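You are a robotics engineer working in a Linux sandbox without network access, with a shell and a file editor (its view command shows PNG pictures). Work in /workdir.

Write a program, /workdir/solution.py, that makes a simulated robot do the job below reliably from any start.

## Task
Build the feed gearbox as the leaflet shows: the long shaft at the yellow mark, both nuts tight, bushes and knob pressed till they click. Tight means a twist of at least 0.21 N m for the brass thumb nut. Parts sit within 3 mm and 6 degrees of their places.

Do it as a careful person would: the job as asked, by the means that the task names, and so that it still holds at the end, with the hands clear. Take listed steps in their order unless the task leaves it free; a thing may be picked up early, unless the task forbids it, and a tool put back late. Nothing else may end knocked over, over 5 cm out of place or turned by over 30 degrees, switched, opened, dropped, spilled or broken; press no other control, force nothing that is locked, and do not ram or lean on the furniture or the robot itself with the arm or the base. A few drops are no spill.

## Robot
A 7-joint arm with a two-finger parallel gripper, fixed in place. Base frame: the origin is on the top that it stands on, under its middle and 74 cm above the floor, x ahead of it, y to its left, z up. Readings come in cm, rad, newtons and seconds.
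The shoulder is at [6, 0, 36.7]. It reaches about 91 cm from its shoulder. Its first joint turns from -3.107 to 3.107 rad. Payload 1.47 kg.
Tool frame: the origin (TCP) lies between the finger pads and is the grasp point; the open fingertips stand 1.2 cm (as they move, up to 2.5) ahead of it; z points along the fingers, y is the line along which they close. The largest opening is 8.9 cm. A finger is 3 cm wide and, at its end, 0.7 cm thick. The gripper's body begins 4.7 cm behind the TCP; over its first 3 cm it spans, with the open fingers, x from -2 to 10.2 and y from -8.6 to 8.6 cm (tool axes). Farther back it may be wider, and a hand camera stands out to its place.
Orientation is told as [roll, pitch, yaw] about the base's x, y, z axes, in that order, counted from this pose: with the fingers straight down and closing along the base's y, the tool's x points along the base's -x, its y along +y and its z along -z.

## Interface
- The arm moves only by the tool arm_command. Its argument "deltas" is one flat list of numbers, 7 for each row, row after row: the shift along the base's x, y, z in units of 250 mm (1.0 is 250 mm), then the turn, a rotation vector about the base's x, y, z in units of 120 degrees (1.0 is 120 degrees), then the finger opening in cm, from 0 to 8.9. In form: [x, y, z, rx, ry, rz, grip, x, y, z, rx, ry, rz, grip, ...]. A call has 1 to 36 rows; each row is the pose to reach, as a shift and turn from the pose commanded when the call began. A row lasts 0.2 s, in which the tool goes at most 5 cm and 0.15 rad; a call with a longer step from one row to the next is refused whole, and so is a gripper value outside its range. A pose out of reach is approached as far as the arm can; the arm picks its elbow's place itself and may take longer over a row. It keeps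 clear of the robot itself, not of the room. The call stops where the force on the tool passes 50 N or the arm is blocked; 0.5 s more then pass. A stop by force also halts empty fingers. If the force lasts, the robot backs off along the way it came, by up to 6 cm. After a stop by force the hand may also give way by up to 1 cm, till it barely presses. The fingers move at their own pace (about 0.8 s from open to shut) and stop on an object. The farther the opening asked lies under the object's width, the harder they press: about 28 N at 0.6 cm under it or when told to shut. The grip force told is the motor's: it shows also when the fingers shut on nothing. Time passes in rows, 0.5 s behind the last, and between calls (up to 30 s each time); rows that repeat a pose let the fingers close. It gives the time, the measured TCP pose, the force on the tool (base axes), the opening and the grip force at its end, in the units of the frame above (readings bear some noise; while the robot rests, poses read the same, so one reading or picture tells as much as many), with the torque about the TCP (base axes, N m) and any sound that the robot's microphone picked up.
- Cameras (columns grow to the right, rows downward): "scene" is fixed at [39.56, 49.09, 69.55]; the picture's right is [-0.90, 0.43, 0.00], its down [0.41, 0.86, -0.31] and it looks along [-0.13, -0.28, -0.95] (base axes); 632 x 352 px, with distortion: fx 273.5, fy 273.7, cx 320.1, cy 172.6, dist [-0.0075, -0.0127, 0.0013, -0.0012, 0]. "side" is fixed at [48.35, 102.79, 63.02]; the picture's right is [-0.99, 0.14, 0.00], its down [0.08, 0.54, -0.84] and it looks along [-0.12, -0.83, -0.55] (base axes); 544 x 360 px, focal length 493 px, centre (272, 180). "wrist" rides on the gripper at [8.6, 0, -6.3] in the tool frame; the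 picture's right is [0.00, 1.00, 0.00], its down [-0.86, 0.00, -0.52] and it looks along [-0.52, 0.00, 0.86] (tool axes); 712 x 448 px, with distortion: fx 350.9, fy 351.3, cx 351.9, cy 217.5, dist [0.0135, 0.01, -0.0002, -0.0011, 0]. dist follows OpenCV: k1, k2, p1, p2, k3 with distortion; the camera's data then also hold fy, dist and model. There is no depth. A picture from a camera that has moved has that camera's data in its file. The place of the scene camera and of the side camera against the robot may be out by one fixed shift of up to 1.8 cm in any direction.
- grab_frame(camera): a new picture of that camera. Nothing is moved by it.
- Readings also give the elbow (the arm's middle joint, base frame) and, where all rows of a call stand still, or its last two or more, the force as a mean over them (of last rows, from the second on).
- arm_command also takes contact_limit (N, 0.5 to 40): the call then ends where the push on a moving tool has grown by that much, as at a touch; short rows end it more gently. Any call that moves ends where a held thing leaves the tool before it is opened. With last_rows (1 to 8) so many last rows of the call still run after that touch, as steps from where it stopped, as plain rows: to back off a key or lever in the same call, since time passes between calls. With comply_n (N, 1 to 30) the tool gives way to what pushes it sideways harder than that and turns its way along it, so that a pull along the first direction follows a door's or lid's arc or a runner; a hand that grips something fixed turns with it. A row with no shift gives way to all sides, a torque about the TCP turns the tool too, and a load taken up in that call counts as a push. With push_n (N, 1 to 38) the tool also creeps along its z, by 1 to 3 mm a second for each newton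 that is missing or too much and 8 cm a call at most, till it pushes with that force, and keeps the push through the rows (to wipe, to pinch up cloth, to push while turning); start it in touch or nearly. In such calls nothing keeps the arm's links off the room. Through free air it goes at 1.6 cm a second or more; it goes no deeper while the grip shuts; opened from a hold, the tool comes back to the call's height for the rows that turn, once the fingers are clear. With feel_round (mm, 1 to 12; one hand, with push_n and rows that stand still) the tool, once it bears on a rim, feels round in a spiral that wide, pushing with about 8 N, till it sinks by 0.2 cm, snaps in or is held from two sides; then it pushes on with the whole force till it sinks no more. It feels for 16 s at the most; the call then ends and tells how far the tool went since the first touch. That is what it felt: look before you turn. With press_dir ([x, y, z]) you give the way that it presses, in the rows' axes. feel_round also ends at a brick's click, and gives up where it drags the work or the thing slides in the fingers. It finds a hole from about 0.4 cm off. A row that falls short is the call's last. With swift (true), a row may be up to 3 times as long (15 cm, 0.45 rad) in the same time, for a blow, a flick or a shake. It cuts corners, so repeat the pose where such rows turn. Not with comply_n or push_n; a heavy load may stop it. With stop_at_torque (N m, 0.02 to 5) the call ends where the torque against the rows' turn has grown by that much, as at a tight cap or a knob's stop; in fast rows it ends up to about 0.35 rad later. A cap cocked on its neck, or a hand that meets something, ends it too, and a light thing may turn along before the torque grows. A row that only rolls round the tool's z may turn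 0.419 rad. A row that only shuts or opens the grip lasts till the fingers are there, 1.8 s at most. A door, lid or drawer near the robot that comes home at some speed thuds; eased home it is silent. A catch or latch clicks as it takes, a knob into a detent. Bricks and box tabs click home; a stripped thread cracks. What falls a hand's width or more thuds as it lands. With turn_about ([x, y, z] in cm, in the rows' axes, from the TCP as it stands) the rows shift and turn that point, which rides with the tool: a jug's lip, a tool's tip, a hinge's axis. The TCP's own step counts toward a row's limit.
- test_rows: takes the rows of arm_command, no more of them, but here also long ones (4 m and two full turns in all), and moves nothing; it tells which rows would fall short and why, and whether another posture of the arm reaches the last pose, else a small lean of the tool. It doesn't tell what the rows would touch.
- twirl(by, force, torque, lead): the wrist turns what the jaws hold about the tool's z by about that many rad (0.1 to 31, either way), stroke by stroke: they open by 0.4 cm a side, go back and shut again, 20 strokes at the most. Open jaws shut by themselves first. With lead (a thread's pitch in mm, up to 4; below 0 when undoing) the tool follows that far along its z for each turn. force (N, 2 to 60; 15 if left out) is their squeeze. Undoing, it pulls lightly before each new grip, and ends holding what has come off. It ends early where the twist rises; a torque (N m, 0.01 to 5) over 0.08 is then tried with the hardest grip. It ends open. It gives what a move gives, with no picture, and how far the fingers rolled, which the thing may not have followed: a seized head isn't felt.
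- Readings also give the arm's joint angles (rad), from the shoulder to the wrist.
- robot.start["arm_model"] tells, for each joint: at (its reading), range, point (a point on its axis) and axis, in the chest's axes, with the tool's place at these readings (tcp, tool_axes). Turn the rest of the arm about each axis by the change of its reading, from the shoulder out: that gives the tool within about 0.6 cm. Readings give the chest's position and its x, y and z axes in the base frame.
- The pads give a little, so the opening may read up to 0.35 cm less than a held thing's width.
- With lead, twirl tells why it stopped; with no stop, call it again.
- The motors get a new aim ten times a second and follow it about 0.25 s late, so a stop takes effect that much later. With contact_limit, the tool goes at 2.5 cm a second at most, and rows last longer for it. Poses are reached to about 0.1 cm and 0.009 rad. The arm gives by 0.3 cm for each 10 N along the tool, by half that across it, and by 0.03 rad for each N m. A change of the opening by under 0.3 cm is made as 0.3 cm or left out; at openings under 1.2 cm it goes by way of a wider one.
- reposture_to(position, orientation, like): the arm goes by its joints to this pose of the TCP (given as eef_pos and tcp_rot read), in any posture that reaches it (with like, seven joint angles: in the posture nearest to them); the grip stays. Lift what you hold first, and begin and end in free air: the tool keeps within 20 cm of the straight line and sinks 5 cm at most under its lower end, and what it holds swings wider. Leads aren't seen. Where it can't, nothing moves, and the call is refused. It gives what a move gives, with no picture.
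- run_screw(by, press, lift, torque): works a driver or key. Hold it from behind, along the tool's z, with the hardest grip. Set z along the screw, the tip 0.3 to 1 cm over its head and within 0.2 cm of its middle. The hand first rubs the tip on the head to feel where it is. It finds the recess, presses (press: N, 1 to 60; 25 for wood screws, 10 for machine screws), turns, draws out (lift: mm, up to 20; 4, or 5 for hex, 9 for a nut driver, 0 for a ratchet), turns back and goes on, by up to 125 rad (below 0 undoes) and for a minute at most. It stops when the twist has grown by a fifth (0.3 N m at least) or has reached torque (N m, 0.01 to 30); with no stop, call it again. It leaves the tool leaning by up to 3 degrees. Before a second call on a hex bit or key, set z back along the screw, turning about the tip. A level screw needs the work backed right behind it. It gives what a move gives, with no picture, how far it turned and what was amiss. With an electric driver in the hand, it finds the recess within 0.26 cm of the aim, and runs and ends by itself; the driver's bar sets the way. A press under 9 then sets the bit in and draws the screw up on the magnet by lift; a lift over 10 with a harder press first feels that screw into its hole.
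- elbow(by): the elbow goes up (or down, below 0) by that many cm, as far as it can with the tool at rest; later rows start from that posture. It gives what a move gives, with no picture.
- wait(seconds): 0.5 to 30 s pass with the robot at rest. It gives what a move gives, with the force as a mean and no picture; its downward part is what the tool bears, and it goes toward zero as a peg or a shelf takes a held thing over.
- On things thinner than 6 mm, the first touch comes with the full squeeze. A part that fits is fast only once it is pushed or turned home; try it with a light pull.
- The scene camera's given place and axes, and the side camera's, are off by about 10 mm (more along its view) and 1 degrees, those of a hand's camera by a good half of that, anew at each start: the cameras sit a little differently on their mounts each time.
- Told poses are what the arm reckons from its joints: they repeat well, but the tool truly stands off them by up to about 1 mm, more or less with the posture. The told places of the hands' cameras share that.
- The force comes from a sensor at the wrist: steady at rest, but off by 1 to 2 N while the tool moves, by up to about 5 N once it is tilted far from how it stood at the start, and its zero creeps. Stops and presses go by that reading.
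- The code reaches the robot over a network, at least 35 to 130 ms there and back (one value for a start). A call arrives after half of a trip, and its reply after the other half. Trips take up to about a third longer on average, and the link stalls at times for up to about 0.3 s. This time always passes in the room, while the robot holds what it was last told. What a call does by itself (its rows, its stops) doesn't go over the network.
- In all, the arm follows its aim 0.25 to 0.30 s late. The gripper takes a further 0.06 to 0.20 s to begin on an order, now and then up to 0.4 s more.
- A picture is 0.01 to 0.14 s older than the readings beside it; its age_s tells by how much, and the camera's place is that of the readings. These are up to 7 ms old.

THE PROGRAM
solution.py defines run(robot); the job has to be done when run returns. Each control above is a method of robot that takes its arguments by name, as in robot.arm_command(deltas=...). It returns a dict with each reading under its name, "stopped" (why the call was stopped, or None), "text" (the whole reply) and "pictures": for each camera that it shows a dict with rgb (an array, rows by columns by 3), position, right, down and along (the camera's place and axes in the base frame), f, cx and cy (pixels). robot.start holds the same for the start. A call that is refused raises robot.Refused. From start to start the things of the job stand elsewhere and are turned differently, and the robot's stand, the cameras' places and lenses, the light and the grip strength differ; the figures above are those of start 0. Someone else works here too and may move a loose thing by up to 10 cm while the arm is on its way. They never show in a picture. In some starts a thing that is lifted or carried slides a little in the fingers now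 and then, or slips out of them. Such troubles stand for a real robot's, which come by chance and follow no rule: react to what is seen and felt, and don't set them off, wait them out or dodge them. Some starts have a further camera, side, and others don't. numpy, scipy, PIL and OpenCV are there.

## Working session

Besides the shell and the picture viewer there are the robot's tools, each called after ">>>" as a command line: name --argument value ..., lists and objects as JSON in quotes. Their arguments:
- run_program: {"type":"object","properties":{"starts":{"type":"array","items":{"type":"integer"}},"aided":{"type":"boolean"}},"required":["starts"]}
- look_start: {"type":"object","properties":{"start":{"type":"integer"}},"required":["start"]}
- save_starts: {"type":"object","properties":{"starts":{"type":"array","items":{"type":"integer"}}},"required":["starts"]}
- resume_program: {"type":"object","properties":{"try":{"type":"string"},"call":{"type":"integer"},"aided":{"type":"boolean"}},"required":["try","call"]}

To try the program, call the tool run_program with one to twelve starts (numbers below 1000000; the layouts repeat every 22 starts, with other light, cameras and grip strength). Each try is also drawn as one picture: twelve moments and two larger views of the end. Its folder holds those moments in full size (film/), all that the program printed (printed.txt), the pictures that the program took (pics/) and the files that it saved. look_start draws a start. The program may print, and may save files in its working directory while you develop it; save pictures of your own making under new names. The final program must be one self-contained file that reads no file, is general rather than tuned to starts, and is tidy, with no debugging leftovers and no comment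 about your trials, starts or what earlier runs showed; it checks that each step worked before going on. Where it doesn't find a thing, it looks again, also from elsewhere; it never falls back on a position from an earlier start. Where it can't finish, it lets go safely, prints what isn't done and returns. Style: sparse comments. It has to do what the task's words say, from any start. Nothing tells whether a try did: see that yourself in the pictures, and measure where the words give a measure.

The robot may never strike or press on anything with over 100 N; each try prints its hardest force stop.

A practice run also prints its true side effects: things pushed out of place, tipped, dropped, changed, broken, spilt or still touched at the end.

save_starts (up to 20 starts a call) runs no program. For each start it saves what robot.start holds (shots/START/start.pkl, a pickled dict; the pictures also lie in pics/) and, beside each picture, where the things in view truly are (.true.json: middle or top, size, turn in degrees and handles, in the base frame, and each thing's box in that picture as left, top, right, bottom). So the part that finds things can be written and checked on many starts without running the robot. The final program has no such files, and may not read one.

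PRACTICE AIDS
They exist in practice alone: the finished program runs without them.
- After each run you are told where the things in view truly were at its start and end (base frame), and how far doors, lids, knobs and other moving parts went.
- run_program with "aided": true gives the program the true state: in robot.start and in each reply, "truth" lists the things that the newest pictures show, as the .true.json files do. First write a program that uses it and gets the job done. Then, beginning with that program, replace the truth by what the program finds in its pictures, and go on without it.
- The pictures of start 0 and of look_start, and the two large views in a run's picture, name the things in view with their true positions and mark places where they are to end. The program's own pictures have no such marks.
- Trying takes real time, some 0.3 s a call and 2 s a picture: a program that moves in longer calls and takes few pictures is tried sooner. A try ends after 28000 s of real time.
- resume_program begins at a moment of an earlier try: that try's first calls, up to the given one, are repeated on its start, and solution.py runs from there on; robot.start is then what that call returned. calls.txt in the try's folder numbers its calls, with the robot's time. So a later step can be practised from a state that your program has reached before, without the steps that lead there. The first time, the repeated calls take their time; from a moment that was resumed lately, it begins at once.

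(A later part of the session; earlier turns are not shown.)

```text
jump [58.9   5.42 30.66] ik [-0.07  0.24  0.    1.84  0.48  1.14 -1.86] 0.0 got [-0.113, 0.239, 0.051, 1.845, 0.475, 1.134, -1.854] err [-0.05 -0.02 -0.05] [ 0.004 -0.    -0.002] t 2.9 None
jump [38.9  -7.52 31.14] ik [-0.02 -0.45  0.    2.55 -0.4   1.07  1.75] 0.0 got [-0.038, -0.454, 0.021, 2.552, -0.389, 1.068, 1.747] err [-0.02  0.05  0.02] [ 0.002 -0.002 -0.001] t 5.0 None

start 6: the program ran to its end; ended at 28 s after 20 calls; force stops 0; side effects: none; picture: runs/007_start6/film.png
truly, at the start (base frame, cm): long gear shaft middle [62.1, 40.2, 5.1], turned -135.0 degrees; shaft washer middle [32.5, 10.5, 2.1], turned -135.0 degrees; short gear shaft middle [65.5, 43.6, 4.1], turned -135.0 degrees; shaft washer middle [28.6, 6.6, 2.1], turned -135.0 degrees; short gear shaft middle [58.7, 36.8, 4.1], turned -135.0 degrees; shaft washer middle [24.7, 2.7, 2.1], turned -135.0 degrees; small gear middle [22.3, 18.7, 0.8], turned -110.0 degrees; large gear middle [16.9, 11.4, 0.8], turned -157.0 degrees; small gear middle [59.4, 43.7, 0.8], turned -45.0 degrees; large gear middle [38.5, 17.0, 0.8], turned 69.0 degrees; gear spacer middle [47.8, 58.3, 0.8], turned -89.0 degrees; gear spacer middle [27.4, -6.1, 0.8], turned -104.0 degrees; gear bridge middle [28.0, 34.3, 0.5], turned 3.0 degrees; flanged bush middle [71.7, 44.2, 1.2], turned -109.0 degrees; flanged bush middle [47.3, 51.2, 1.2], turned -39.0 degrees; flanged bush middle [52.4, 34.0, 1.2], turned -56.0 degrees
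truly, at the end (base frame, cm): long gear shaft middle [62.1, 40.2, 5.1], turned -135.0 degrees; shaft washer middle [32.5, 10.5, 2.1], turned -135.0 degrees; short gear shaft middle [65.5, 43.6, 4.1], turned -135.0 degrees; shaft washer middle [28.6, 6.6, 2.1], turned -135.0 degrees; short gear shaft middle [58.7, 36.8, 4.1], turned -135.0 degrees; shaft washer middle [24.7, 2.7, 2.1], turned -135.0 degrees; small gear middle [22.3, 18.7, 0.8], turned -110.0 degrees; large gear middle [16.9, 11.4, 0.8], turned -157.0 degrees; small gear middle [59.4, 43.7, 0.8], turned -45.0 degrees; large gear middle [38.5, 17.0, 0.8], turned 69.0 degrees; gear spacer middle [47.8, 58.3, 0.8], turned -89.0 degrees; gear spacer middle [27.4, -6.1, 0.8], turned -104.0 degrees; gear bridge middle [28.0, 34.3, 0.5], turned 3.0 degrees; flanged bush middle [71.7, 44.2, 1.2], turned -109.0 degrees; flanged bush middle [47.3, 51.2, 1.2], turned -39.0 degrees; flanged bush middle [52.4, 34.0, 1.2], turned -56.0 degrees
jump [45.54 14.39 39.14] ik [ 0.35 -0.45  0.    2.41 -0.    0.84  0.  ] 0.0 got [0.344, -0.457, 0.007, 2.41, 0.002, 0.838, -0.002] err [-0.01  0.01 -0.03] [-0.002 -0.001  0.001] t 4.1 None
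jump [41.39 27.68 14.27] ik [0.66 0.26 0.   2.32 0.   0.57 1.45] 0.0 got [0.663, 0.255, 0.002, 2.325, -0.005, 0.56, 1.456] err [-0.01 -0.01 -0.03] [-0.    -0.003 -0.001] t 2.5 None
jump [40.7  30.18 17.29] ik [ 0.71  0.14  0.    2.43  0.03  0.4  -0.1 ] 0.0 got [0.646, 0.14, 0.065, 2.433, 0.01, 0.394, -0.087] err [ 0.06 -0.05  0.01] [ 0.    -0.     0.002] t 2.7 None
jump [38.19 30.87 14.27] ik [ 0.76  0.25  0.    2.33  0.    0.56 -1.59] 0.0 got [0.726, 0.244, 0.037, 2.339, -0.014, 0.559, -1.581] err [-0.   -0.05  0.03] [ 0.003 -0.    -0.001] t 2.6 None
jump [25.22 20.37 33.7 ] ik [ 0.81 -0.68  0.    2.6  -0.    1.22  0.03] 0.001 got [0.833, -0.686, -0.012, 2.602, -0.012, 1.225, 0.042] err [-0.02 -0.03  0.04] [-0.004 -0.004  0.002] t 2.7 None
jump [32.27 27.41 30.4 ] ik [ 0.81 -0.58 -0.    2.83 -0.03  0.41  0.05] 0.0 got [0.812, -0.588, -0.002, 2.836, -0.03, 0.405, 0.051] err [-0.02  0.01 -0.05] [ 0.001  0.001 -0.002] t 1.9 None
jump [44.65 39.79 30.17] ik [ 0.8   0.04 -0.    2.3  -0.03  0.26  0.04] 0.0 got [0.791, 0.038, 0.007, 2.302, -0.042, 0.265, 0.051] err [ 0.06 -0.01  0.06] [-0.005 -0.001 -0.002] t 1.9 None
jump [57.38 52.52 30.17] ik [ 0.8   0.6  -0.    1.5  -0.01  0.5   0.02] 0.0 got [0.777, 0.595, 0.024, 1.504, -0.028, 0.503, 0.031] err [ 0.    0.   -0.03] [ 0.002  0.004 -0.003] t 1.8 None
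jump [37.76 45.45 30.66] ik [ 0.8   0.29  0.    1.78  0.49  1.12 -1.78] 0.0 got [0.731, 0.284, 0.08, 1.789, 0.463, 1.1, -1.765] err [-0.04 -0.03 -0.03] [ 0.    -0.005 -0.005] t 3.1 None
jump [32.77 22.15 31.14] ik [ 0.9  -0.37  0.    2.48 -0.39  1.11  1.87] 0.0 got [0.895, -0.38, 0.002, 2.485, -0.389, 1.107, 1.869] err [-0.03 -0.02  0.  ] [0.003 0.    0.   ] t 5.0 None

start 7: the program ran to its end; ended at 27 s after 20 calls; force stops 0; side effects: none; picture: runs/007_start7/film.png
truly, at the start (base frame, cm): long gear shaft middle [65.7, 36.7, 5.1], turned -135.0 degrees; shaft washer middle [36.0, 7.0, 2.1], turned -135.0 degrees; short gear shaft middle [69.1, 40.1, 4.1], turned -135.0 degrees; shaft washer middle [32.1, 3.1, 2.1], turned -135.0 degrees; short gear shaft middle [62.3, 33.3, 4.1], turned -135.0 degrees; shaft washer middle [28.2, -0.8, 2.1], turned -135.0 degrees; small gear middle [20.6, 23.0, 0.8], turned 127.0 degrees; large gear middle [17.7, 6.3, 0.8], turned -134.0 degrees; small gear middle [38.4, 38.9, 0.8], turned -8.0 degrees; large gear middle [32.9, 25.2, 0.8], turned 121.0 degrees; gear spacer middle [45.1, 54.1, 0.8], turned 120.0 degrees; gear spacer middle [44.0, 17.9, 0.8], turned 112.0 degrees; gear bridge middle [44.8, 9.7, 0.5], turned 45.0 degrees; flanged bush middle [64.8, 51.6, 1.2], turned -54.0 degrees; flanged bush middle [56.5, 29.9, 1.2], turned -35.0 degrees; flanged bush middle [58.8, 40.7, 1.2], turned 81.0 degrees
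truly, at the end (base frame, cm): long gear shaft middle [65.7, 36.7, 5.1], turned -135.0 degrees; shaft washer middle [36.0, 7.0, 2.1], turned -135.0 degrees; short gear shaft middle [69.1, 40.1, 4.1], turned -135.0 degrees; shaft washer middle [32.1, 3.1, 2.1], turned -135.0 degrees; short gear shaft middle [62.3, 33.3, 4.1], turned -135.0 degrees; shaft washer middle [28.2, -0.8, 2.1], turned -135.0 degrees; small gear middle [20.6, 23.0, 0.8], turned 127.0 degrees; large gear middle [17.7, 6.3, 0.8], turned -134.0 degrees; small gear middle [38.4, 38.9, 0.8], turned -8.0 degrees; large gear middle [32.9, 25.2, 0.8], turned 121.0 degrees; gear spacer middle [45.1, 54.1, 0.8], turned 120.0 degrees; gear spacer middle [44.0, 17.9, 0.8], turned 112.0 degrees; gear bridge middle [44.8, 9.7, 0.5], turned 45.0 degrees; flanged bush middle [64.8, 51.6, 1.2], turned -54.0 degrees; flanged bush middle [56.5, 29.9, 1.2], turned -35.0 degrees; flanged bush middle [58.8, 40.7, 1.2], turned 81.0 degrees
jump [45.54 14.39 39.14] ik [ 0.35 -0.45  0.    2.41 -0.    0.84  0.  ] 0.0 got [0.342, -0.456, 0.007, 2.41, 0.002, 0.838, 0.0] err [ 0.   -0.01 -0.04] [-0.002 -0.001 -0.   ] t 4.3 None
jump [44.99 24.18 14.27] ik [ 0.56  0.28  0.    2.28 -0.    0.58  1.34] 0.0 got [0.56, 0.279, -0.005, 2.285, 0.002, 0.579, 1.335] err [ 0.   -0.03 -0.01] [-0.001  0.001  0.004] t 2.4 None
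jump [44.3  26.68 17.29] ik [ 0.6   0.16  0.    2.4   0.08  0.41 -0.25] 0.0 got [0.539, 0.159, 0.063, 2.405, 0.058, 0.408, -0.237] err [-0.02  0.05  0.  ] [-0.001  0.001  0.002] t 2.6 None
jump [41.79 27.37 14.27] ik [ 0.65  0.26  0.    2.31 -0.    0.57 -1.7 ] 0.0 got [0.668, 0.26, -0.014, 2.314, 0.0, 0.571, -1.703] err [ 0.01  0.02 -0.01] [-0.006 -0.     0.001] t 2.5 None
jump [28.82 16.87 33.7 ] ik [ 0.64 -0.66  0.    2.59 -0.    1.22 -0.15] 0.001 got [0.634, -0.67, 0.002, 2.594, 0.002, 1.216, -0.152] err [0.01 0.01 0.  ] [ 0.001 -0.001  0.002] t 2.6 None
jump [35.87 23.91 30.4 ] ik [ 0.67 -0.57 -0.    2.82  0.14  0.41 -0.24] 0.0 got [0.665, -0.571, -0.002, 2.817, 0.134, 0.417, -0.232] err [ 0.02 -0.02  0.02] [-0.005  0.002  0.001] t 1.7 None
jump [48.25 36.29 30.17] ik [ 0.71  0.05  0.    2.29  0.14  0.27 -0.2 ] 0.0 got [0.688, 0.045, 0.024, 2.292, 0.136, 0.271, -0.195] err [ 0.02 -0.   -0.01] [-0.003  0.003  0.   ] t 1.6 None
jump [60.98 49.02 30.17] ik [ 0.72  0.61  0.    1.49  0.06  0.51 -0.11] 0.0 got [0.712, 0.604, 0.012, 1.489, 0.051, 0.511, -0.101] err [ 0.05 -0.02 -0.  ] [-0.004  0.002 -0.001] t 1.9 None
jump [41.36 41.95 30.66] ik [ 0.71  0.3   0.    1.76  0.48  1.17 -1.86] 0.0 got [0.661, 0.298, 0.051, 1.763, 0.463, 1.157, -1.848] err [0.01 0.03 0.02] [ 0.001 -0.    -0.004] t 2.8 None
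jump [36.37 18.65 31.14] ik [ 0.75 -0.38  0.    2.5  -0.4   1.05  1.74] 0.0 got [0.679, -0.382, 0.063, 2.498, -0.379, 1.044, 1.716] err [ 0.01  0.05 -0.02] [-0.001  0.001  0.003] t 4.9 None

start 8: the program ran to its end; ended at 29 s after 20 calls; force stops 0; side effects: none; picture: runs/007_start8/film.png
truly, at the start (base frame, cm): long gear shaft middle [72.4, -15.5, 5.1], turned 180.0 degrees; shaft washer middle [30.4, -15.5, 2.1], turned 180.0 degrees; short gear shaft middle [77.2, -15.5, 4.1], turned 180.0 degrees; shaft washer middle [24.9, -15.5, 2.1], turned 180.0 degrees; short gear shaft middle [67.6, -15.5, 4.1], turned 180.0 degrees; shaft washer middle [19.4, -15.5, 2.1], turned 180.0 degrees; small gear middle [34.9, -8.7, 0.8], turned -155.0 degrees; large gear middle [20.0, 0.5, 0.8], turned -156.0 degrees; small gear middle [74.2, -9.0, 0.8], turned -101.0 degrees; large gear middle [27.7, -9.2, 0.8], turned 7.0 degrees; gear spacer middle [67.6, 11.5, 0.8], turned -151.0 degrees; gear spacer middle [38.7, -14.4, 0.8], turned -166.0 degrees; gear bridge middle [48.9, 6.1, 0.5], turned 34.0 degrees; flanged bush middle [86.1, -5.7, 1.2], turned -5.0 degrees; flanged bush middle [67.3, 7.1, 1.2], turned 17.0 degrees; flanged bush middle [63.4, -7.4, 1.2], turned 105.0 degrees
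truly, at the end (base frame, cm): long gear shaft middle [72.4, -15.5, 5.1], turned 180.0 degrees; shaft washer middle [30.4, -15.5, 2.1], turned 180.0 degrees; short gear shaft middle [77.2, -15.5, 4.1], turned 180.0 degrees; shaft washer middle [24.9, -15.5, 2.1], turned 180.0 degrees; short gear shaft middle [67.6, -15.5, 4.1], turned 180.0 degrees; shaft washer middle [19.4, -15.5, 2.1], turned 180.0 degrees; small gear middle [34.9, -8.7, 0.8], turned -155.0 degrees; large gear middle [20.0, 0.5, 0.8], turned -156.0 degrees; small gear middle [74.2, -9.0, 0.8], turned -101.0 degrees; large gear middle [27.7, -9.2, 0.8], turned 7.0 degrees; gear spacer middle [67.6, 11.5, 0.8], turned -151.0 degrees; gear spacer middle [38.7, -14.4, 0.8], turned -166.0 degrees; gear bridge middle [48.9, 6.1, 0.5], turned 34.0 degrees; flanged bush middle [86.1, -5.7, 1.2], turned -5.0 degrees; flanged bush middle [67.3, 7.1, 1.2], turned 17.0 degrees; flanged bush middle [63.4, -7.4, 1.2], turned 105.0 degrees
jump [45.54 14.39 39.14] ik [ 0.35 -0.45 -0.    2.41  0.    0.84 -0.  ] 0.0 got [0.333, -0.456, 0.014, 2.41, 0.01, 0.834, -0.009] err [0.06 0.01 0.03] [ 0.001 -0.003 -0.   ] t 4.2 None
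jump [48.9  -9.71 14.27] ik [-0.22  0.23  0.    2.35  0.    0.55  1.35] 0.0 got [-0.192, 0.232, -0.031, 2.354, 0.016, 0.557, 1.333] err [ 0.03 -0.07  0.02] [0.002 0.002 0.002] t 2.5 None
jump [50.18 -7.45 17.29] ik [-0.17  0.11  0.    2.47  0.08  0.39 -0.24] 0.0 got [-0.248, 0.106, 0.075, 2.478, 0.056, 0.382, -0.225] err [-0.02 -0.01  0.04] [-0.002 -0.003  0.003] t 2.7 None
jump [48.9  -5.19 14.27] ik [-0.12  0.21 -0.    2.38  0.    0.54 -1.69] 0.0 got [-0.161, 0.209, 0.038, 2.388, -0.017, 0.543, -1.682] err [ 0.03 -0.03  0.07] [-0.002 -0.002  0.004] t 2.6 None
jump [32.3  -3.45 33.7 ] ik [-0.13 -0.74 -0.    2.63 -0.    1.25 -0.13] 0.001 got [-0.127, -0.754, -0.003, 2.641, -0.002, 1.248, -0.131] err [-0.06  0.02  0.03] [ 0.    -0.007  0.002] t 2.7 None
jump [42.26 -3.45 30.4 ] ik [-0.11 -0.65  0.    2.87  0.12  0.44 -0.2 ] 0.0 got [-0.098, -0.656, -0.012, 2.871, 0.101, 0.449, -0.187] err [ 0.02 -0.01 -0.02] [ 0.002  0.006 -0.003] t 1.9 None
jump [59.77 -3.45 30.17] ik [-0.06 -0.01  0.    2.36  0.13  0.25 -0.18] 0.0 got [-0.054, -0.014, -0.007, 2.365, 0.133, 0.251, -0.178] err [-0.08 -0.05  0.01] [ 0.002 -0.002 -0.001] t 2.5 None
jump [77.77 -3.45 30.17] ik [-0.05  0.54  0.    1.59  0.06  0.47 -0.1 ] 0.0 got [-0.037, 0.539, -0.017, 1.595, 0.075, 0.469, -0.106] err [-0.03  0.   -0.03] [ 0.002  0.001 -0.001] t 1.9 None
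jump [58.9   5.42 30.66] ik [-0.07  0.24  0.    1.84  0.48  1.14 -1.86] 0.0 got [-0.101, 0.237, 0.038, 1.845, 0.471, 1.136, -1.854] err [-0.08  0.    0.  ] [-0.001 -0.     0.001] t 3.1 None
jump [38.9  -7.52 31.14] ik [-0.02 -0.45  0.    2.55 -0.4   1.07  1.75] 0.0 got [-0.047, -0.456, 0.026, 2.553, -0.384, 1.066, 1.735] err [-0.07 -0.05  0.02] [0.004 0.    0.003] t 5.0 None

start 13: the program ran to its end; ended at 26 s after 20 calls; force stops 0; side effects: none; picture: runs/007_start13/film.png
truly, at the start (base frame, cm): long gear shaft middle [62.2, 33.2, 5.1], turned -135.0 degrees; shaft washer middle [32.5, 3.5, 2.1], turned -135.0 degrees; short gear shaft middle [65.6, 36.6, 4.0], turned -135.0 degrees; shaft washer middle [28.6, -0.3, 2.1], turned -135.0 degrees; short gear shaft middle [58.8, 29.9, 4.0], turned -135.0 degrees; shaft washer middle [24.7, -4.2, 2.1], turned -135.0 degrees; small gear middle [26.5, 12.9, 0.8], turned -136.0 degrees; large gear middle [21.8, 2.0, 0.8], turned -141.0 degrees; small gear middle [48.6, 44.2, 0.8], turned -69.0 degrees; large gear middle [41.2, 10.9, 0.8], turned -163.0 degrees; gear spacer middle [71.8, 41.2, 0.8], turned -147.0 degrees; gear spacer middle [32.4, -6.9, 0.8], turned 59.0 degrees; gear bridge middle [29.8, 26.7, 0.5], turned 59.0 degrees; flanged bush middle [51.8, 50.7, 1.2], turned -109.0 degrees; flanged bush middle [61.4, 38.2, 1.2], turned -163.0 degrees; flanged bush middle [38.2, 39.4, 1.2], turned 33.0 degrees
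truly, at the end (base frame, cm): long gear shaft middle [62.2, 33.2, 5.1], turned -135.0 degrees; shaft washer middle [32.5, 3.5, 2.1], turned -135.0 degrees; short gear shaft middle [65.6, 36.6, 4.0], turned -135.0 degrees; shaft washer middle [28.6, -0.3, 2.1], turned -135.0 degrees; short gear shaft middle [58.8, 29.9, 4.0], turned -135.0 degrees; shaft washer middle [24.7, -4.2, 2.1], turned -135.0 degrees; small gear middle [26.5, 12.9, 0.8], turned -136.0 degrees; large gear middle [21.8, 2.0, 0.8], turned -141.0 degrees; small gear middle [48.6, 44.2, 0.8], turned -69.0 degrees; large gear middle [41.2, 10.9, 0.8], turned -163.0 degrees; gear spacer middle [71.8, 41.2, 0.8], turned -147.0 degrees; gear spacer middle [32.4, -6.9, 0.8], turned 59.0 degrees; gear bridge middle [29.8, 26.7, 0.5], turned 59.0 degrees; flanged bush middle [51.8, 50.7, 1.2], turned -109.0 degrees; flanged bush middle [61.4, 38.2, 1.2], turned -163.0 degrees; flanged bush middle [38.2, 39.4, 1.2], turned 33.0 degrees
jump [45.54 14.39 39.14] ik [ 0.35 -0.46  0.    2.41  0.    0.84  0.  ] 0.0 got [0.384, -0.457, -0.033, 2.41, -0.016, 0.84, 0.012] err [-0.02 -0.03  0.01] [0.004 0.002 0.   ] t 2.8 None
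jump [41.49 20.68 14.27] ik [0.53 0.16 0.   2.47 0.   0.52 1.31] 0.001 got [0.476, 0.159, 0.052, 2.464, -0.021, 0.522, 1.33] err [-0.05  0.05 -0.06] [-0.004  0.001 -0.   ] t 2.3 None
jump [40.8  23.18 17.29] ik [ 0.58  0.03  0.    2.58  0.1   0.37 -0.29] 0.0 got [0.363, 0.028, 0.218, 2.58, 0.075, 0.368, -0.271] err [ 0.   -0.01 -0.02] [-0.002 -0.    -0.002] t 2.7 None
jump [38.29 23.87 14.27] ik [ 0.64  0.13  0.    2.5   0.    0.51 -1.72] 0.0 got [0.642, 0.131, -0.005, 2.499, -0.002, 0.511, -1.719] err [-0.01 -0.03  0.02] [-0.002 -0.001  0.001] t 2.4 None
jump [25.32 13.37 33.7 ] ik [ 0.61 -0.88  0.    2.7   0.    1.32 -0.18] 0.0 got [0.593, -0.883, 0.009, 2.704, 0.005, 1.319, -0.187] err [-0.01 -0.06  0.02] [ 0.001 -0.002 -0.002] t 2.6 None
jump [32.37 20.41 30.4 ] ik [ 0.63 -0.82 -0.    2.96  0.14  0.53 -0.26] 0.0 got [0.639, -0.82, -0.005, 2.953, 0.133, 0.531, -0.25] err [0.02 0.05 0.05] [-0.001  0.001  0.   ] t 1.8 None
jump [44.75 32.79 30.17] ik [ 0.71 -0.11 -0.    2.47  0.17  0.24 -0.23] 0.0 got [0.686, -0.108, 0.019, 2.466, 0.178, 0.251, -0.239] err [ 0.03  0.02 -0.  ] [-0.002  0.003  0.003] t 1.6 None
jump [57.48 45.52 30.17] ik [ 0.72  0.44  0.    1.75  0.08  0.41 -0.13] 0.0 got [0.698, 0.438, 0.024, 1.749, 0.063, 0.419, -0.119] err [0.02 0.03 0.02] [-0.002  0.002  0.   ] t 1.7 None
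jump [37.86 38.45 30.66] ik [ 0.7   0.14  0.    1.97  0.49  1.12 -1.89] 0.0 got [0.637, 0.14, 0.068, 1.972, 0.476, 1.115, -1.881] err [-0.03 -0.01 -0.02] [-0.002  0.001 -0.001] t 2.9 None
jump [32.87 15.15 31.14] ik [ 0.75 -0.58  0.    2.64 -0.39  1.1   1.72] 0.0 got [0.749, -0.576, 0.0, 2.641, -0.398, 1.098, 1.721] err [0.02 0.05 0.  ] [-0.003 -0.001 -0.001] t 4.8 None

start 15: the program ran to its end; ended at 31 s after 20 calls; force stops 0; side effects: none; picture: runs/007_start15/film.png
truly, at the start (base frame, cm): long gear shaft middle [72.4, -15.5, 5.1], turned 180.0 degrees; shaft washer middle [30.4, -15.5, 2.1], turned 180.0 degrees; short gear shaft middle [77.2, -15.5, 4.1], turned 180.0 degrees; shaft washer middle [24.9, -15.5, 2.1], turned 180.0 degrees; short gear shaft middle [67.6, -15.5, 4.1], turned 180.0 degrees; shaft washer middle [19.4, -15.5, 2.1], turned 180.0 degrees; small gear middle [26.5, 0.7, 0.8], turned 170.0 degrees; large gear middle [18.2, -1.8, 0.8], turned -167.0 degrees; small gear middle [72.5, 6.0, 0.8], turned 73.0 degrees; large gear middle [27.7, -8.1, 0.8], turned -175.0 degrees; gear spacer middle [67.3, 1.8, 0.8], turned -5.0 degrees; gear spacer middle [17.7, -23.5, 0.8], turned 134.0 degrees; gear bridge middle [47.8, 6.5, 0.5], turned -33.0 degrees; flanged bush middle [79.9, -10.4, 1.2], turned -43.0 degrees; flanged bush middle [75.0, -6.7, 1.2], turned 59.0 degrees; flanged bush middle [62.3, -17.9, 1.2], turned -147.0 degrees
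truly, at the end (base frame, cm): long gear shaft middle [72.4, -15.5, 5.1], turned 180.0 degrees; shaft washer middle [30.4, -15.5, 2.1], turned 180.0 degrees; short gear shaft middle [77.2, -15.5, 4.1], turned 180.0 degrees; shaft washer middle [24.9, -15.5, 2.1], turned 180.0 degrees; short gear shaft middle [67.6, -15.5, 4.1], turned 180.0 degrees; shaft washer middle [19.4, -15.5, 2.1], turned 180.0 degrees; small gear middle [26.5, 0.7, 0.8], turned 170.0 degrees; large gear middle [18.2, -1.8, 0.8], turned -167.0 degrees; small gear middle [72.5, 6.0, 0.8], turned 73.0 degrees; large gear middle [27.7, -8.1, 0.8], turned -175.0 degrees; gear spacer middle [67.3, 1.8, 0.8], turned -5.0 degrees; gear spacer middle [17.7, -23.5, 0.8], turned 134.0 degrees; gear bridge middle [47.8, 6.5, 0.5], turned -33.0 degrees; flanged bush middle [79.9, -10.4, 1.2], turned -43.0 degrees; flanged bush middle [75.0, -6.7, 1.2], turned 59.0 degrees; flanged bush middle [62.3, -17.9, 1.2], turned -147.0 degrees
jump [45.54 14.39 39.14] ik [ 0.35 -0.45 -0.    2.41  0.    0.84 -0.  ] 0.0 got [0.326, -0.457, 0.019, 2.41, 0.012, 0.838, -0.007] err [-0.04  0.01  0.02] [ 0.002 -0.001 -0.003] t 4.6 None
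jump [48.9  -9.71 14.27] ik [-0.22  0.23  0.    2.35 -0.    0.55  1.35] 0.0 got [-0.199, 0.232, -0.024, 2.353, 0.016, 0.56, 1.337] err [ 0.05 -0.03  0.03] [ 0.003  0.004 -0.002] t 2.7 None
jump [50.18 -7.45 17.29] ik [-0.17  0.11  0.    2.47  0.08  0.39 -0.24] 0.0 got [-0.272, 0.108, 0.099, 2.473, 0.049, 0.391, -0.216] err [-0.04 -0.    0.01] [ 0.     0.002 -0.004] t 2.8 None
jump [48.9  -5.19 14.27] ik [-0.12  0.21  0.    2.38 -0.    0.54 -1.69] 0.0 got [-0.124, 0.213, 0.003, 2.386, -0.009, 0.545, -1.686] err [ 0.07 -0.03  0.01] [-0.004 -0.     0.002] t 2.6 None
jump [32.3  -3.45 33.7 ] ik [-0.13 -0.74  0.    2.63 -0.    1.25 -0.13] 0.001 got [-0.124, -0.744, -0.009, 2.635, -0.002, 1.25, -0.131] err [ 0.04 -0.04 -0.07] [ 0.003 -0.    -0.   ] t 2.8 None
jump [42.26 -3.45 30.4 ] ik [-0.11 -0.66  0.    2.87  0.12  0.44 -0.2 ] 0.0 got [-0.096, -0.658, -0.012, 2.873, 0.105, 0.445, -0.195] err [0.02 0.01 0.02] [-0.     0.002  0.004] t 1.9 None
jump [59.77 -3.45 30.17] ik [-0.06 -0.01  0.    2.36  0.13  0.25 -0.17] 0.0 got [-0.052, -0.014, -0.009, 2.363, 0.129, 0.258, -0.182] err [-0.1   0.02  0.04] [-0.     0.004  0.006] t 2.6 None
jump [77.77 -3.45 30.17] ik [-0.05  0.54  0.    1.59  0.06  0.47 -0.1 ] 0.0 got [-0.033, 0.539, -0.023, 1.595, 0.086, 0.471, -0.119] err [-0.05 -0.05 -0.03] [-0.002  0.002  0.005] t 1.9 None
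jump [58.9   5.42 30.66] ik [-0.07  0.24  0.    1.84  0.48  1.14 -1.86] 0.0 got [-0.098, 0.241, 0.037, 1.841, 0.469, 1.136, -1.852] err [ 0.01  0.04 -0.01] [-0.003 -0.     0.002] t 3.8 None
jump [38.9  -7.52 31.14] ik [-0.02 -0.45  0.    2.55 -0.4   1.07  1.75] 0.0 got [-0.049, -0.452, 0.03, 2.552, -0.386, 1.066, 1.737] err [-0.   -0.06  0.  ] [0.    0.002 0.003] t 5.1 None

start 16: the program ran to its end; ended at 28 s after 20 calls; force stops 0; side effects: none; picture: runs/007_start16/film.png
truly, at the start (base frame, cm): long gear shaft middle [72.4, -15.5, 5.1], turned 180.0 degrees; shaft washer middle [30.4, -15.5, 2.1], turned 180.0 degrees; short gear shaft middle [77.2, -15.5, 4.1], turned 180.0 degrees; shaft washer middle [24.9, -15.5, 2.1], turned 180.0 degrees; short gear shaft middle [67.6, -15.5, 4.1], turned 180.0 degrees; shaft washer middle [19.4, -15.5, 2.1], turned 180.0 degrees; small gear middle [33.7, 11.6, 0.8], turned -151.0 degrees; large gear middle [18.2, -4.7, 0.8], turned 179.0 degrees; small gear middle [70.3, -0.3, 0.8], turned 163.0 degrees; large gear middle [29.4, -6.0, 0.8], turned -61.0 degrees; gear spacer middle [48.2, -14.7, 0.8], turned 85.0 degrees; gear spacer middle [32.1, 1.7, 0.8], turned -164.0 degrees; gear bridge middle [47.0, 0.1, 0.5], turned 172.0 degrees; flanged bush middle [78.1, 4.8, 1.2], turned -96.0 degrees; flanged bush middle [72.8, -19.2, 1.2], turned 167.0 degrees; flanged bush middle [65.3, -8.5, 1.2], turned -158.0 degrees
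truly, at the end (base frame, cm): long gear shaft middle [72.4, -15.5, 5.1], turned 180.0 degrees; shaft washer middle [30.4, -15.5, 2.1], turned 180.0 degrees; short gear shaft middle [77.2, -15.5, 4.1], turned 180.0 degrees; shaft washer middle [24.9, -15.5, 2.1], turned 180.0 degrees; short gear shaft middle [67.6, -15.5, 4.1], turned 180.0 degrees; shaft washer middle [19.4, -15.5, 2.1], turned 180.0 degrees; small gear middle [33.7, 11.6, 0.8], turned -151.0 degrees; large gear middle [18.2, -4.7, 0.8], turned 179.0 degrees; small gear middle [70.3, -0.3, 0.8], turned 163.0 degrees; large gear middle [29.4, -6.0, 0.8], turned -61.0 degrees; gear spacer middle [48.2, -14.7, 0.8], turned 85.0 degrees; gear spacer middle [32.1, 1.7, 0.8], turned -164.0 degrees; gear bridge middle [47.0, 0.1, 0.5], turned 172.0 degrees; flanged bush middle [78.1, 4.8, 1.2], turned -96.0 degrees; flanged bush middle [72.8, -19.2, 1.2], turned 167.0 degrees; flanged bush middle [65.3, -8.5, 1.2], turned -158.0 degrees
jump [45.54 14.39 39.14] ik [ 0.35 -0.45 -0.    2.41  0.    0.84 -0.  ] 0.0 got [0.335, -0.454, 0.014, 2.405, 0.003, 0.843, -0.003] err [ 0.01 -0.02  0.02] [-0.005  0.002  0.   ] t 4.1 None
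jump [48.9  -9.71 14.27] ik [-0.22  0.23  0.    2.35 -0.    0.55  1.35] 0.0 got [-0.195, 0.23, -0.028, 2.358, 0.017, 0.553, 1.332] err [ 0.02 -0.05  0.02] [0.002 0.    0.001] t 2.4 None
jump [50.18 -7.45 17.29] ik [-0.17  0.11  0.    2.47  0.08  0.39 -0.24] 0.0 got [-0.199, 0.106, 0.028, 2.475, 0.061, 0.389, -0.232] err [-0.01 -0.    0.06] [-0.003  0.002  0.006] t 2.7 None
jump [48.9  -5.19 14.27] ik [-0.12  0.21  0.    2.38 -0.    0.54 -1.69] 0.0 got [-0.115, 0.213, -0.005, 2.384, -0.005, 0.548, -1.689] err [ 0.03 -0.01 -0.03] [-0.003  0.004  0.004] t 2.6 None
jump [32.3  -3.45 33.7 ] ik [-0.13 -0.74  0.    2.63  0.    1.25 -0.13] 0.001 got [-0.129, -0.75, 0.0, 2.639, -0.002, 1.25, -0.126] err [-0.02 -0.    0.03] [-0.002 -0.002 -0.004] t 2.6 None
jump [42.26 -3.45 30.4 ] ik [-0.11 -0.66  0.    2.87  0.12  0.44 -0.2 ] 0.0 got [-0.099, -0.66, -0.01, 2.875, 0.101, 0.445, -0.19] err [-0.03 -0.02 -0.04] [-0.     0.004  0.   ] t 1.9 None
jump [59.77 -3.45 30.17] ik [-0.06 -0.01  0.    2.36  0.13  0.25 -0.17] 0.0 got [-0.061, -0.009, 0.0, 2.358, 0.115, 0.26, -0.164] err [ 0.05  0.06 -0.04] [-0.002  0.007 -0.001] t 1.6 None
jump [77.77 -3.45 30.17] ik [-0.05  0.54  0.    1.59  0.06  0.47 -0.1 ] 0.0 got [-0.045, 0.539, -0.007, 1.592, 0.07, 0.475, -0.11] err [-0.01  0.03 -0.03] [-0.002  0.004  0.005] t 1.8 None
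jump [58.9   5.42 30.66] ik [-0.07  0.24  0.    1.84  0.48  1.14 -1.86] 0.0 got [-0.099, 0.237, 0.037, 1.848, 0.475, 1.131, -1.854] err [-0.06 -0.02 -0.03] [ 0.001 -0.002 -0.002] t 2.9 None
jump [38.9  -7.52 31.14] ik [-0.02 -0.45  0.    2.55 -0.4   1.07  1.75] 0.0 got [-0.051, -0.454, 0.035, 2.553, -0.387, 1.068, 1.74] err [-0.03  0.    0.  ] [-0.004 -0.     0.003] t 4.9 None

start 18: the program ran to its end; ended at 27 s after 20 calls; force stops 0; side effects: none; picture: runs/007_start18/film.png
truly, at the start (base frame, cm): long gear shaft middle [62.2, 33.2, 5.1], turned -135.0 degrees; shaft washer middle [32.5, 3.5, 2.1], turned -135.0 degrees; short gear shaft middle [65.6, 36.6, 4.0], turned -135.0 degrees; shaft washer middle [28.6, -0.4, 2.1], turned -135.0 degrees; short gear shaft middle [58.8, 29.8, 4.0], turned -135.0 degrees; shaft washer middle [24.7, -4.2, 2.1], turned -135.0 degrees; small gear middle [34.5, 26.2, 0.8], turned 149.0 degrees; large gear middle [21.1, 8.1, 0.8], turned -152.0 degrees; small gear middle [51.2, 41.2, 0.8], turned 70.0 degrees; large gear middle [27.4, 13.2, 0.8], turned 49.0 degrees; gear spacer middle [58.1, 17.9, 0.8], turned -57.0 degrees; gear spacer middle [25.5, 34.4, 0.8], turned -82.0 degrees; gear bridge middle [39.0, 2.6, 0.5], turned 48.0 degrees; flanged bush middle [55.9, 44.5, 1.2], turned 46.0 degrees; flanged bush middle [47.6, 33.4, 1.2], turned -160.0 degrees; flanged bush middle [51.1, 16.0, 1.2], turned -178.0 degrees
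truly, at the end (base frame, cm): long gear shaft middle [62.2, 33.2, 5.1], turned -135.0 degrees; shaft washer middle [32.5, 3.5, 2.1], turned -135.0 degrees; short gear shaft middle [65.6, 36.6, 4.0], turned -135.0 degrees; shaft washer middle [28.6, -0.4, 2.1], turned -135.0 degrees; short gear shaft middle [58.8, 29.8, 4.0], turned -135.0 degrees; shaft washer middle [24.7, -4.2, 2.1], turned -135.0 degrees; small gear middle [34.5, 26.2, 0.8], turned 149.0 degrees; large gear middle [21.1, 8.1, 0.8], turned -152.0 degrees; small gear middle [51.2, 41.2, 0.8], turned 70.0 degrees; large gear middle [27.4, 13.2, 0.8], turned 49.0 degrees; gear spacer middle [58.1, 17.9, 0.8], turned -57.0 degrees; gear spacer middle [25.5, 34.4, 0.8], turned -82.0 degrees; gear bridge middle [39.0, 2.6, 0.5], turned 48.0 degrees; flanged bush middle [55.9, 44.5, 1.2], turned 46.0 degrees; flanged bush middle [47.6, 33.4, 1.2], turned -160.0 degrees; flanged bush middle [51.1, 16.0, 1.2], turned -178.0 degrees
jump [45.54 14.39 39.14] ik [ 0.35 -0.45  0.    2.41 -0.    0.84  0.  ] 0.0 got [0.319, -0.452, 0.026, 2.405, 0.017, 0.843, -0.014] err [ 0.02 -0.02 -0.01] [-0.001  0.003 -0.   ] t 3.3 None
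jump [41.49 20.68 14.27] ik [0.53 0.16 0.   2.46 0.   0.52 1.31] 0.001 got [0.469, 0.157, 0.058, 2.464, -0.017, 0.522, 1.33] err [-0.05  0.05 -0.04] [-0.001  0.001 -0.002] t 2.3 None
jump [40.8  23.18 17.29] ik [ 0.58  0.03  0.    2.58  0.1   0.36 -0.29] 0.0 got [0.469, 0.024, 0.115, 2.581, 0.08, 0.365, -0.274] err [-0.04 -0.    0.04] [-0.002 -0.002 -0.   ] t 2.7 None
jump [38.29 23.87 14.27] ik [ 0.64  0.13  0.    2.5   0.    0.51 -1.72] 0.0 got [0.585, 0.133, 0.051, 2.499, -0.014, 0.511, -1.709] err [-0.02 -0.03  0.02] [0. 0. 0.] t 2.6 None
jump [25.32 13.37 33.7 ] ik [ 0.61 -0.88  0.    2.7   0.    1.32 -0.18] 0.0 got [0.592, -0.878, 0.01, 2.702, 0.01, 1.319, -0.188] err [-0.05  0.   -0.04] [ 0.     0.003 -0.002] t 2.6 None
jump [32.37 20.41 30.4 ] ik [ 0.63 -0.82 -0.    2.96  0.14  0.53 -0.26] 0.0 got [0.634, -0.82, 0.003, 2.953, 0.136, 0.532, -0.25] err [-0.01  0.04  0.02] [-0.006 -0.001  0.001] t 1.7 None
jump [44.75 32.79 30.17] ik [ 0.71 -0.11 -0.    2.47  0.17  0.24 -0.23] 0.0 got [0.684, -0.105, 0.023, 2.464, 0.173, 0.251, -0.232] err [ 0.03  0.05 -0.04] [-0.002  0.005 -0.001] t 1.8 None
jump [57.48 45.52 30.17] ik [ 0.72  0.44  0.    1.75  0.08  0.41 -0.13] 0.0 got [0.695, 0.44, 0.028, 1.749, 0.058, 0.419, -0.113] err [ 0.01  0.02 -0.09] [-0.002  0.005 -0.001] t 1.7 None
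jump [37.86 38.45 30.66] ik [ 0.7   0.14  0.    1.97  0.49  1.12 -1.89] 0.0 got [0.646, 0.138, 0.059, 1.974, 0.478, 1.114, -1.883] err [-0.   -0.01  0.01] [ 0.    -0.002 -0.001] t 2.9 None
jump [32.87 15.15 31.14] ik [ 0.75 -0.58  0.    2.64 -0.39  1.09  1.72] 0.0 got [0.745, -0.581, 0.002, 2.644, -0.396, 1.096, 1.716] err [-0.03 -0.04  0.01] [-0.001 -0.001  0.002] t 4.9 None

start 19: the program ran to its end; ended at 28 s after 20 calls; force stops 0; side effects: none; picture: runs/007_start19/film.png
truly, at the start (base frame, cm): long gear shaft middle [72.4, -15.5, 5.1], turned -180.0 degrees; shaft washer middle [30.4, -15.5, 2.1], turned -180.0 degrees; short gear shaft middle [77.2, -15.5, 4.1], turned -180.0 degrees; shaft washer middle [24.9, -15.5, 2.1], turned -180.0 degrees; short gear shaft middle [67.6, -15.5, 4.1], turned -180.0 degrees; shaft washer middle [19.4, -15.5, 2.1], turned -180.0 degrees; small gear middle [31.0, 8.2, 0.8], turned 160.0 degrees; large gear middle [18.5, -3.1, 0.8], turned -171.0 degrees; small gear middle [64.0, 1.5, 0.8], turned -66.0 degrees; large gear middle [28.5, -9.6, 0.8], turned -174.0 degrees; gear spacer middle [52.4, -17.8, 0.8], turned -77.0 degrees; gear spacer middle [14.2, -14.4, 0.8], turned 0.0 degrees; gear bridge middle [47.7, 0.4, 0.5], turned -166.0 degrees; flanged bush middle [69.3, 7.0, 1.2], turned -68.0 degrees; flanged bush middle [74.3, -10.0, 1.2], turned 155.0 degrees; flanged bush middle [75.3, -4.3, 1.2], turned 169.0 degrees
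truly, at the end (base frame, cm): long gear shaft middle [72.4, -15.5, 5.1], turned -180.0 degrees; shaft washer middle [30.4, -15.5, 2.1], turned -180.0 degrees; short gear shaft middle [77.2, -15.5, 4.1], turned -180.0 degrees; shaft washer middle [24.9, -15.5, 2.1], turned -180.0 degrees; short gear shaft middle [67.6, -15.5, 4.1], turned -180.0 degrees; shaft washer middle [19.4, -15.5, 2.1], turned -180.0 degrees; small gear middle [31.0, 8.2, 0.8], turned 160.0 degrees; large gear middle [18.5, -3.1, 0.8], turned -171.0 degrees; small gear middle [64.0, 1.5, 0.8], turned -66.0 degrees; large gear middle [28.5, -9.6, 0.8], turned -174.0 degrees; gear spacer middle [52.4, -17.8, 0.8], turned -77.0 degrees; gear spacer middle [14.2, -14.4, 0.8], turned 0.0 degrees; gear bridge middle [47.7, 0.4, 0.5], turned -166.0 degrees; flanged bush middle [69.3, 7.0, 1.2], turned -68.0 degrees; flanged bush middle [74.3, -10.0, 1.2], turned 155.0 degrees; flanged bush middle [75.3, -4.3, 1.2], turned 169.0 degrees
jump [45.54 14.39 39.14] ik [ 0.35 -0.45 -0.    2.41  0.    0.84 -0.  ] 0.0 got [0.346, -0.456, 0.002, 2.412, 0.003, 0.834, -0.005] err [ 0.05 -0.02 -0.06] [ 0.003 -0.002  0.002] t 4.7 None
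jump [48.9  -9.71 14.27] ik [-0.22  0.23  0.    2.35  0.    0.55  1.35] 0.0 got [-0.194, 0.232, -0.03, 2.358, 0.016, 0.552, 1.339] err [ 0.02 -0.02 -0.06] [ 0.002 -0.    -0.004] t 2.4 None
jump [50.18 -7.45 17.29] ik [-0.17  0.11  0.    2.47  0.08  0.39 -0.24] 0.0 got [-0.272, 0.11, 0.099, 2.471, 0.042, 0.393, -0.209] err [0.02 0.01 0.04] [-0.002  0.005 -0.002] t 2.7 None
jump [48.9  -5.19 14.27] ik [-0.12  0.21  0.    2.38  0.    0.54 -1.69] 0.0 got [-0.173, 0.209, 0.051, 2.389, -0.014, 0.543, -1.682] err [-0.01  0.05  0.02] [ 0.004 -0.002 -0.   ] t 2.5 None
jump [32.3  -3.45 33.7 ] ik [-0.13 -0.74  0.    2.63  0.    1.25 -0.13] 0.001 got [-0.126, -0.749, -0.007, 2.639, -0.002, 1.25, -0.126] err [-0.01 -0.01 -0.03] [ 0.003 -0.002 -0.004] t 2.7 None
jump [42.26 -3.45 30.4 ] ik [-0.11 -0.65  0.    2.87  0.12  0.44 -0.2 ] 0.0 got [-0.098, -0.66, -0.012, 2.876, 0.105, 0.442, -0.188] err [-0.   -0.   -0.07] [ 0.004  0.002 -0.003] t 1.8 None
jump [59.77 -3.45 30.17] ik [-0.06 -0.01  0.    2.36  0.13  0.25 -0.17] 0.0 got [-0.063, -0.009, 0.0, 2.358, 0.115, 0.258, -0.162] err [ 0.05  0.01 -0.  ] [-0.002  0.003 -0.003] t 1.8 None
jump [77.77 -3.45 30.17] ik [-0.05  0.54  0.    1.59  0.06  0.47 -0.1 ] 0.0 got [-0.042, 0.539, -0.012, 1.592, 0.072, 0.473, -0.106] err [-0.    0.01 -0.  ] [-0.     0.002  0.002] t 1.9 None
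jump [58.9   5.42 30.66] ik [-0.07  0.24  0.    1.84  0.48  1.14 -1.86] 0.0 got [-0.093, 0.239, 0.03, 1.843, 0.473, 1.136, -1.855] err [-0.01 -0.02  0.02] [-0.003 -0.002  0.001] t 2.9 None
jump [38.9  -7.52 31.14] ik [-0.02 -0.45  0.    2.55 -0.4   1.07  1.75] 0.0 got [-0.042, -0.452, 0.023, 2.552, -0.389, 1.068, 1.747] err [-0.06 -0.03 -0.01] [ 0.    -0.    -0.003] t 4.9 None

start 14: the program ran to its end; ended at 27 s after 20 calls; force stops 0; side effects: none; picture: runs/007_start14/film.png
truly, at the start (base frame, cm): long gear shaft middle [62.2, 33.2, 5.1], turned -135.0 degrees; shaft washer middle [32.5, 3.5, 2.1], turned -135.0 degrees; short gear shaft middle [65.6, 36.6, 4.0], turned -135.0 degrees; shaft washer middle [28.6, -0.3, 2.1], turned -135.0 degrees; short gear shaft middle [58.8, 29.9, 4.0], turned -135.0 degrees; shaft washer middle [24.7, -4.2, 2.1], turned -135.0 degrees; small gear middle [22.5, 17.1, 0.8], turned -134.0 degrees; large gear middle [17.0, 2.9, 0.8], turned -109.0 degrees; small gear middle [44.1, 35.8, 0.8], turned -149.0 degrees; large gear middle [24.9, 8.2, 0.8], turned -174.0 degrees; gear spacer middle [21.2, 28.9, 0.8], turned -57.0 degrees; gear spacer middle [32.0, -9.1, 0.8], turned 103.0 degrees; gear bridge middle [35.1, 37.4, 0.5], turned 58.0 degrees; flanged bush middle [63.2, 55.3, 1.2], turned 130.0 degrees; flanged bush middle [53.2, 42.5, 1.2], turned -85.0 degrees; flanged bush middle [49.0, 24.2, 1.2], turned 76.0 degrees
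truly, at the end (base frame, cm): long gear shaft middle [62.2, 33.2, 5.1], turned -135.0 degrees; shaft washer middle [32.5, 3.5, 2.1], turned -135.0 degrees; short gear shaft middle [65.6, 36.6, 4.0], turned -135.0 degrees; shaft washer middle [28.6, -0.3, 2.1], turned -135.0 degrees; short gear shaft middle [58.8, 29.9, 4.0], turned -135.0 degrees; shaft washer middle [24.7, -4.2, 2.1], turned -135.0 degrees; small gear middle [22.5, 17.1, 0.8], turned -134.0 degrees; large gear middle [17.0, 2.9, 0.8], turned -109.0 degrees; small gear middle [44.1, 35.8, 0.8], turned -149.0 degrees; large gear middle [24.9, 8.2, 0.8], turned -174.0 degrees; gear spacer middle [21.2, 28.9, 0.8], turned -57.0 degrees; gear spacer middle [32.0, -9.1, 0.8], turned 103.0 degrees; gear bridge middle [35.1, 37.4, 0.5], turned 58.0 degrees; flanged bush middle [63.2, 55.3, 1.2], turned 130.0 degrees; flanged bush middle [53.2, 42.5, 1.2], turned -85.0 degrees; flanged bush middle [49.0, 24.2, 1.2], turned 76.0 degrees
jump [45.54 14.39 39.14] ik [ 0.35 -0.46 -0.    2.41  0.    0.84  0.  ] 0.0 got [0.33, -0.457, 0.019, 2.41, 0.007, 0.838, -0.005] err [-0.04 -0.01 -0.06] [-0.004 -0.002 -0.   ] t 3.4 None
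jump [41.49 20.68 14.27] ik [ 0.53  0.16 -0.    2.47  0.    0.52  1.31] 0.001 got [0.489, 0.157, 0.038, 2.464, -0.012, 0.524, 1.319] err [-0.04  0.04 -0.  ] [-0.001  0.001  0.004] t 2.3 None
jump [40.8  23.18 17.29] ik [ 0.58  0.03  0.    2.58  0.1   0.36 -0.29] 0.0 got [0.377, 0.024, 0.206, 2.583, 0.084, 0.363, -0.279] err [-0.03 -0.04  0.  ] [ 0.001 -0.001 -0.002] t 2.7 None
jump [38.29 23.87 14.27] ik [ 0.64  0.13 -0.    2.5   0.    0.51 -1.72] 0.0 got [0.562, 0.133, 0.073, 2.499, -0.017, 0.51, -1.71] err [-0.02  0.02 -0.  ] [0.003 0.    0.002] t 2.5 None
jump [25.32 13.37 33.7 ] ik [ 0.6  -0.88 -0.    2.7   0.    1.32 -0.18] 0.0 got [0.592, -0.881, 0.012, 2.704, 0.007, 1.316, -0.187] err [ 0.03 -0.04 -0.02] [-0.001 -0.004 -0.002] t 2.5 None
jump [32.37 20.41 30.4 ] ik [ 0.63 -0.82 -0.    2.96  0.14  0.53 -0.26] 0.0 got [0.632, -0.82, 0.005, 2.955, 0.141, 0.531, -0.255] err [-0.04  0.03 -0.01] [-0.004  0.001  0.001] t 1.8 None
jump [44.75 32.79 30.17] ik [ 0.71 -0.11 -0.    2.47  0.17  0.24 -0.23] 0.0 got [0.675, -0.106, 0.031, 2.466, 0.19, 0.25, -0.248] err [ 0.03  0.07 -0.03] [0.001 0.005 0.001] t 1.9 None
jump [57.48 45.52 30.17] ik [ 0.72  0.44  0.    1.75  0.08  0.41 -0.13] 0.0 got [0.689, 0.438, 0.035, 1.749, 0.061, 0.421, -0.119] err [ 0.    0.02 -0.04] [-0.001  0.007  0.001] t 1.6 None
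jump [37.86 38.45 30.66] ik [ 0.7   0.14  0.    1.97  0.49  1.12 -1.89] 0.0 got [0.614, 0.138, 0.093, 1.974, 0.471, 1.112, -1.88] err [-0.05  0.    0.  ] [-0.001 -0.004  0.001] t 2.9 None
jump [32.87 15.15 31.14] ik [ 0.75 -0.58  0.    2.64 -0.39  1.1   1.72] 0.0 got [0.75, -0.583, -0.005, 2.646, -0.398, 1.094, 1.719] err [-0.01 -0.04  0.  ] [ 0.003 -0.003  0.001] t 4.9 None
```

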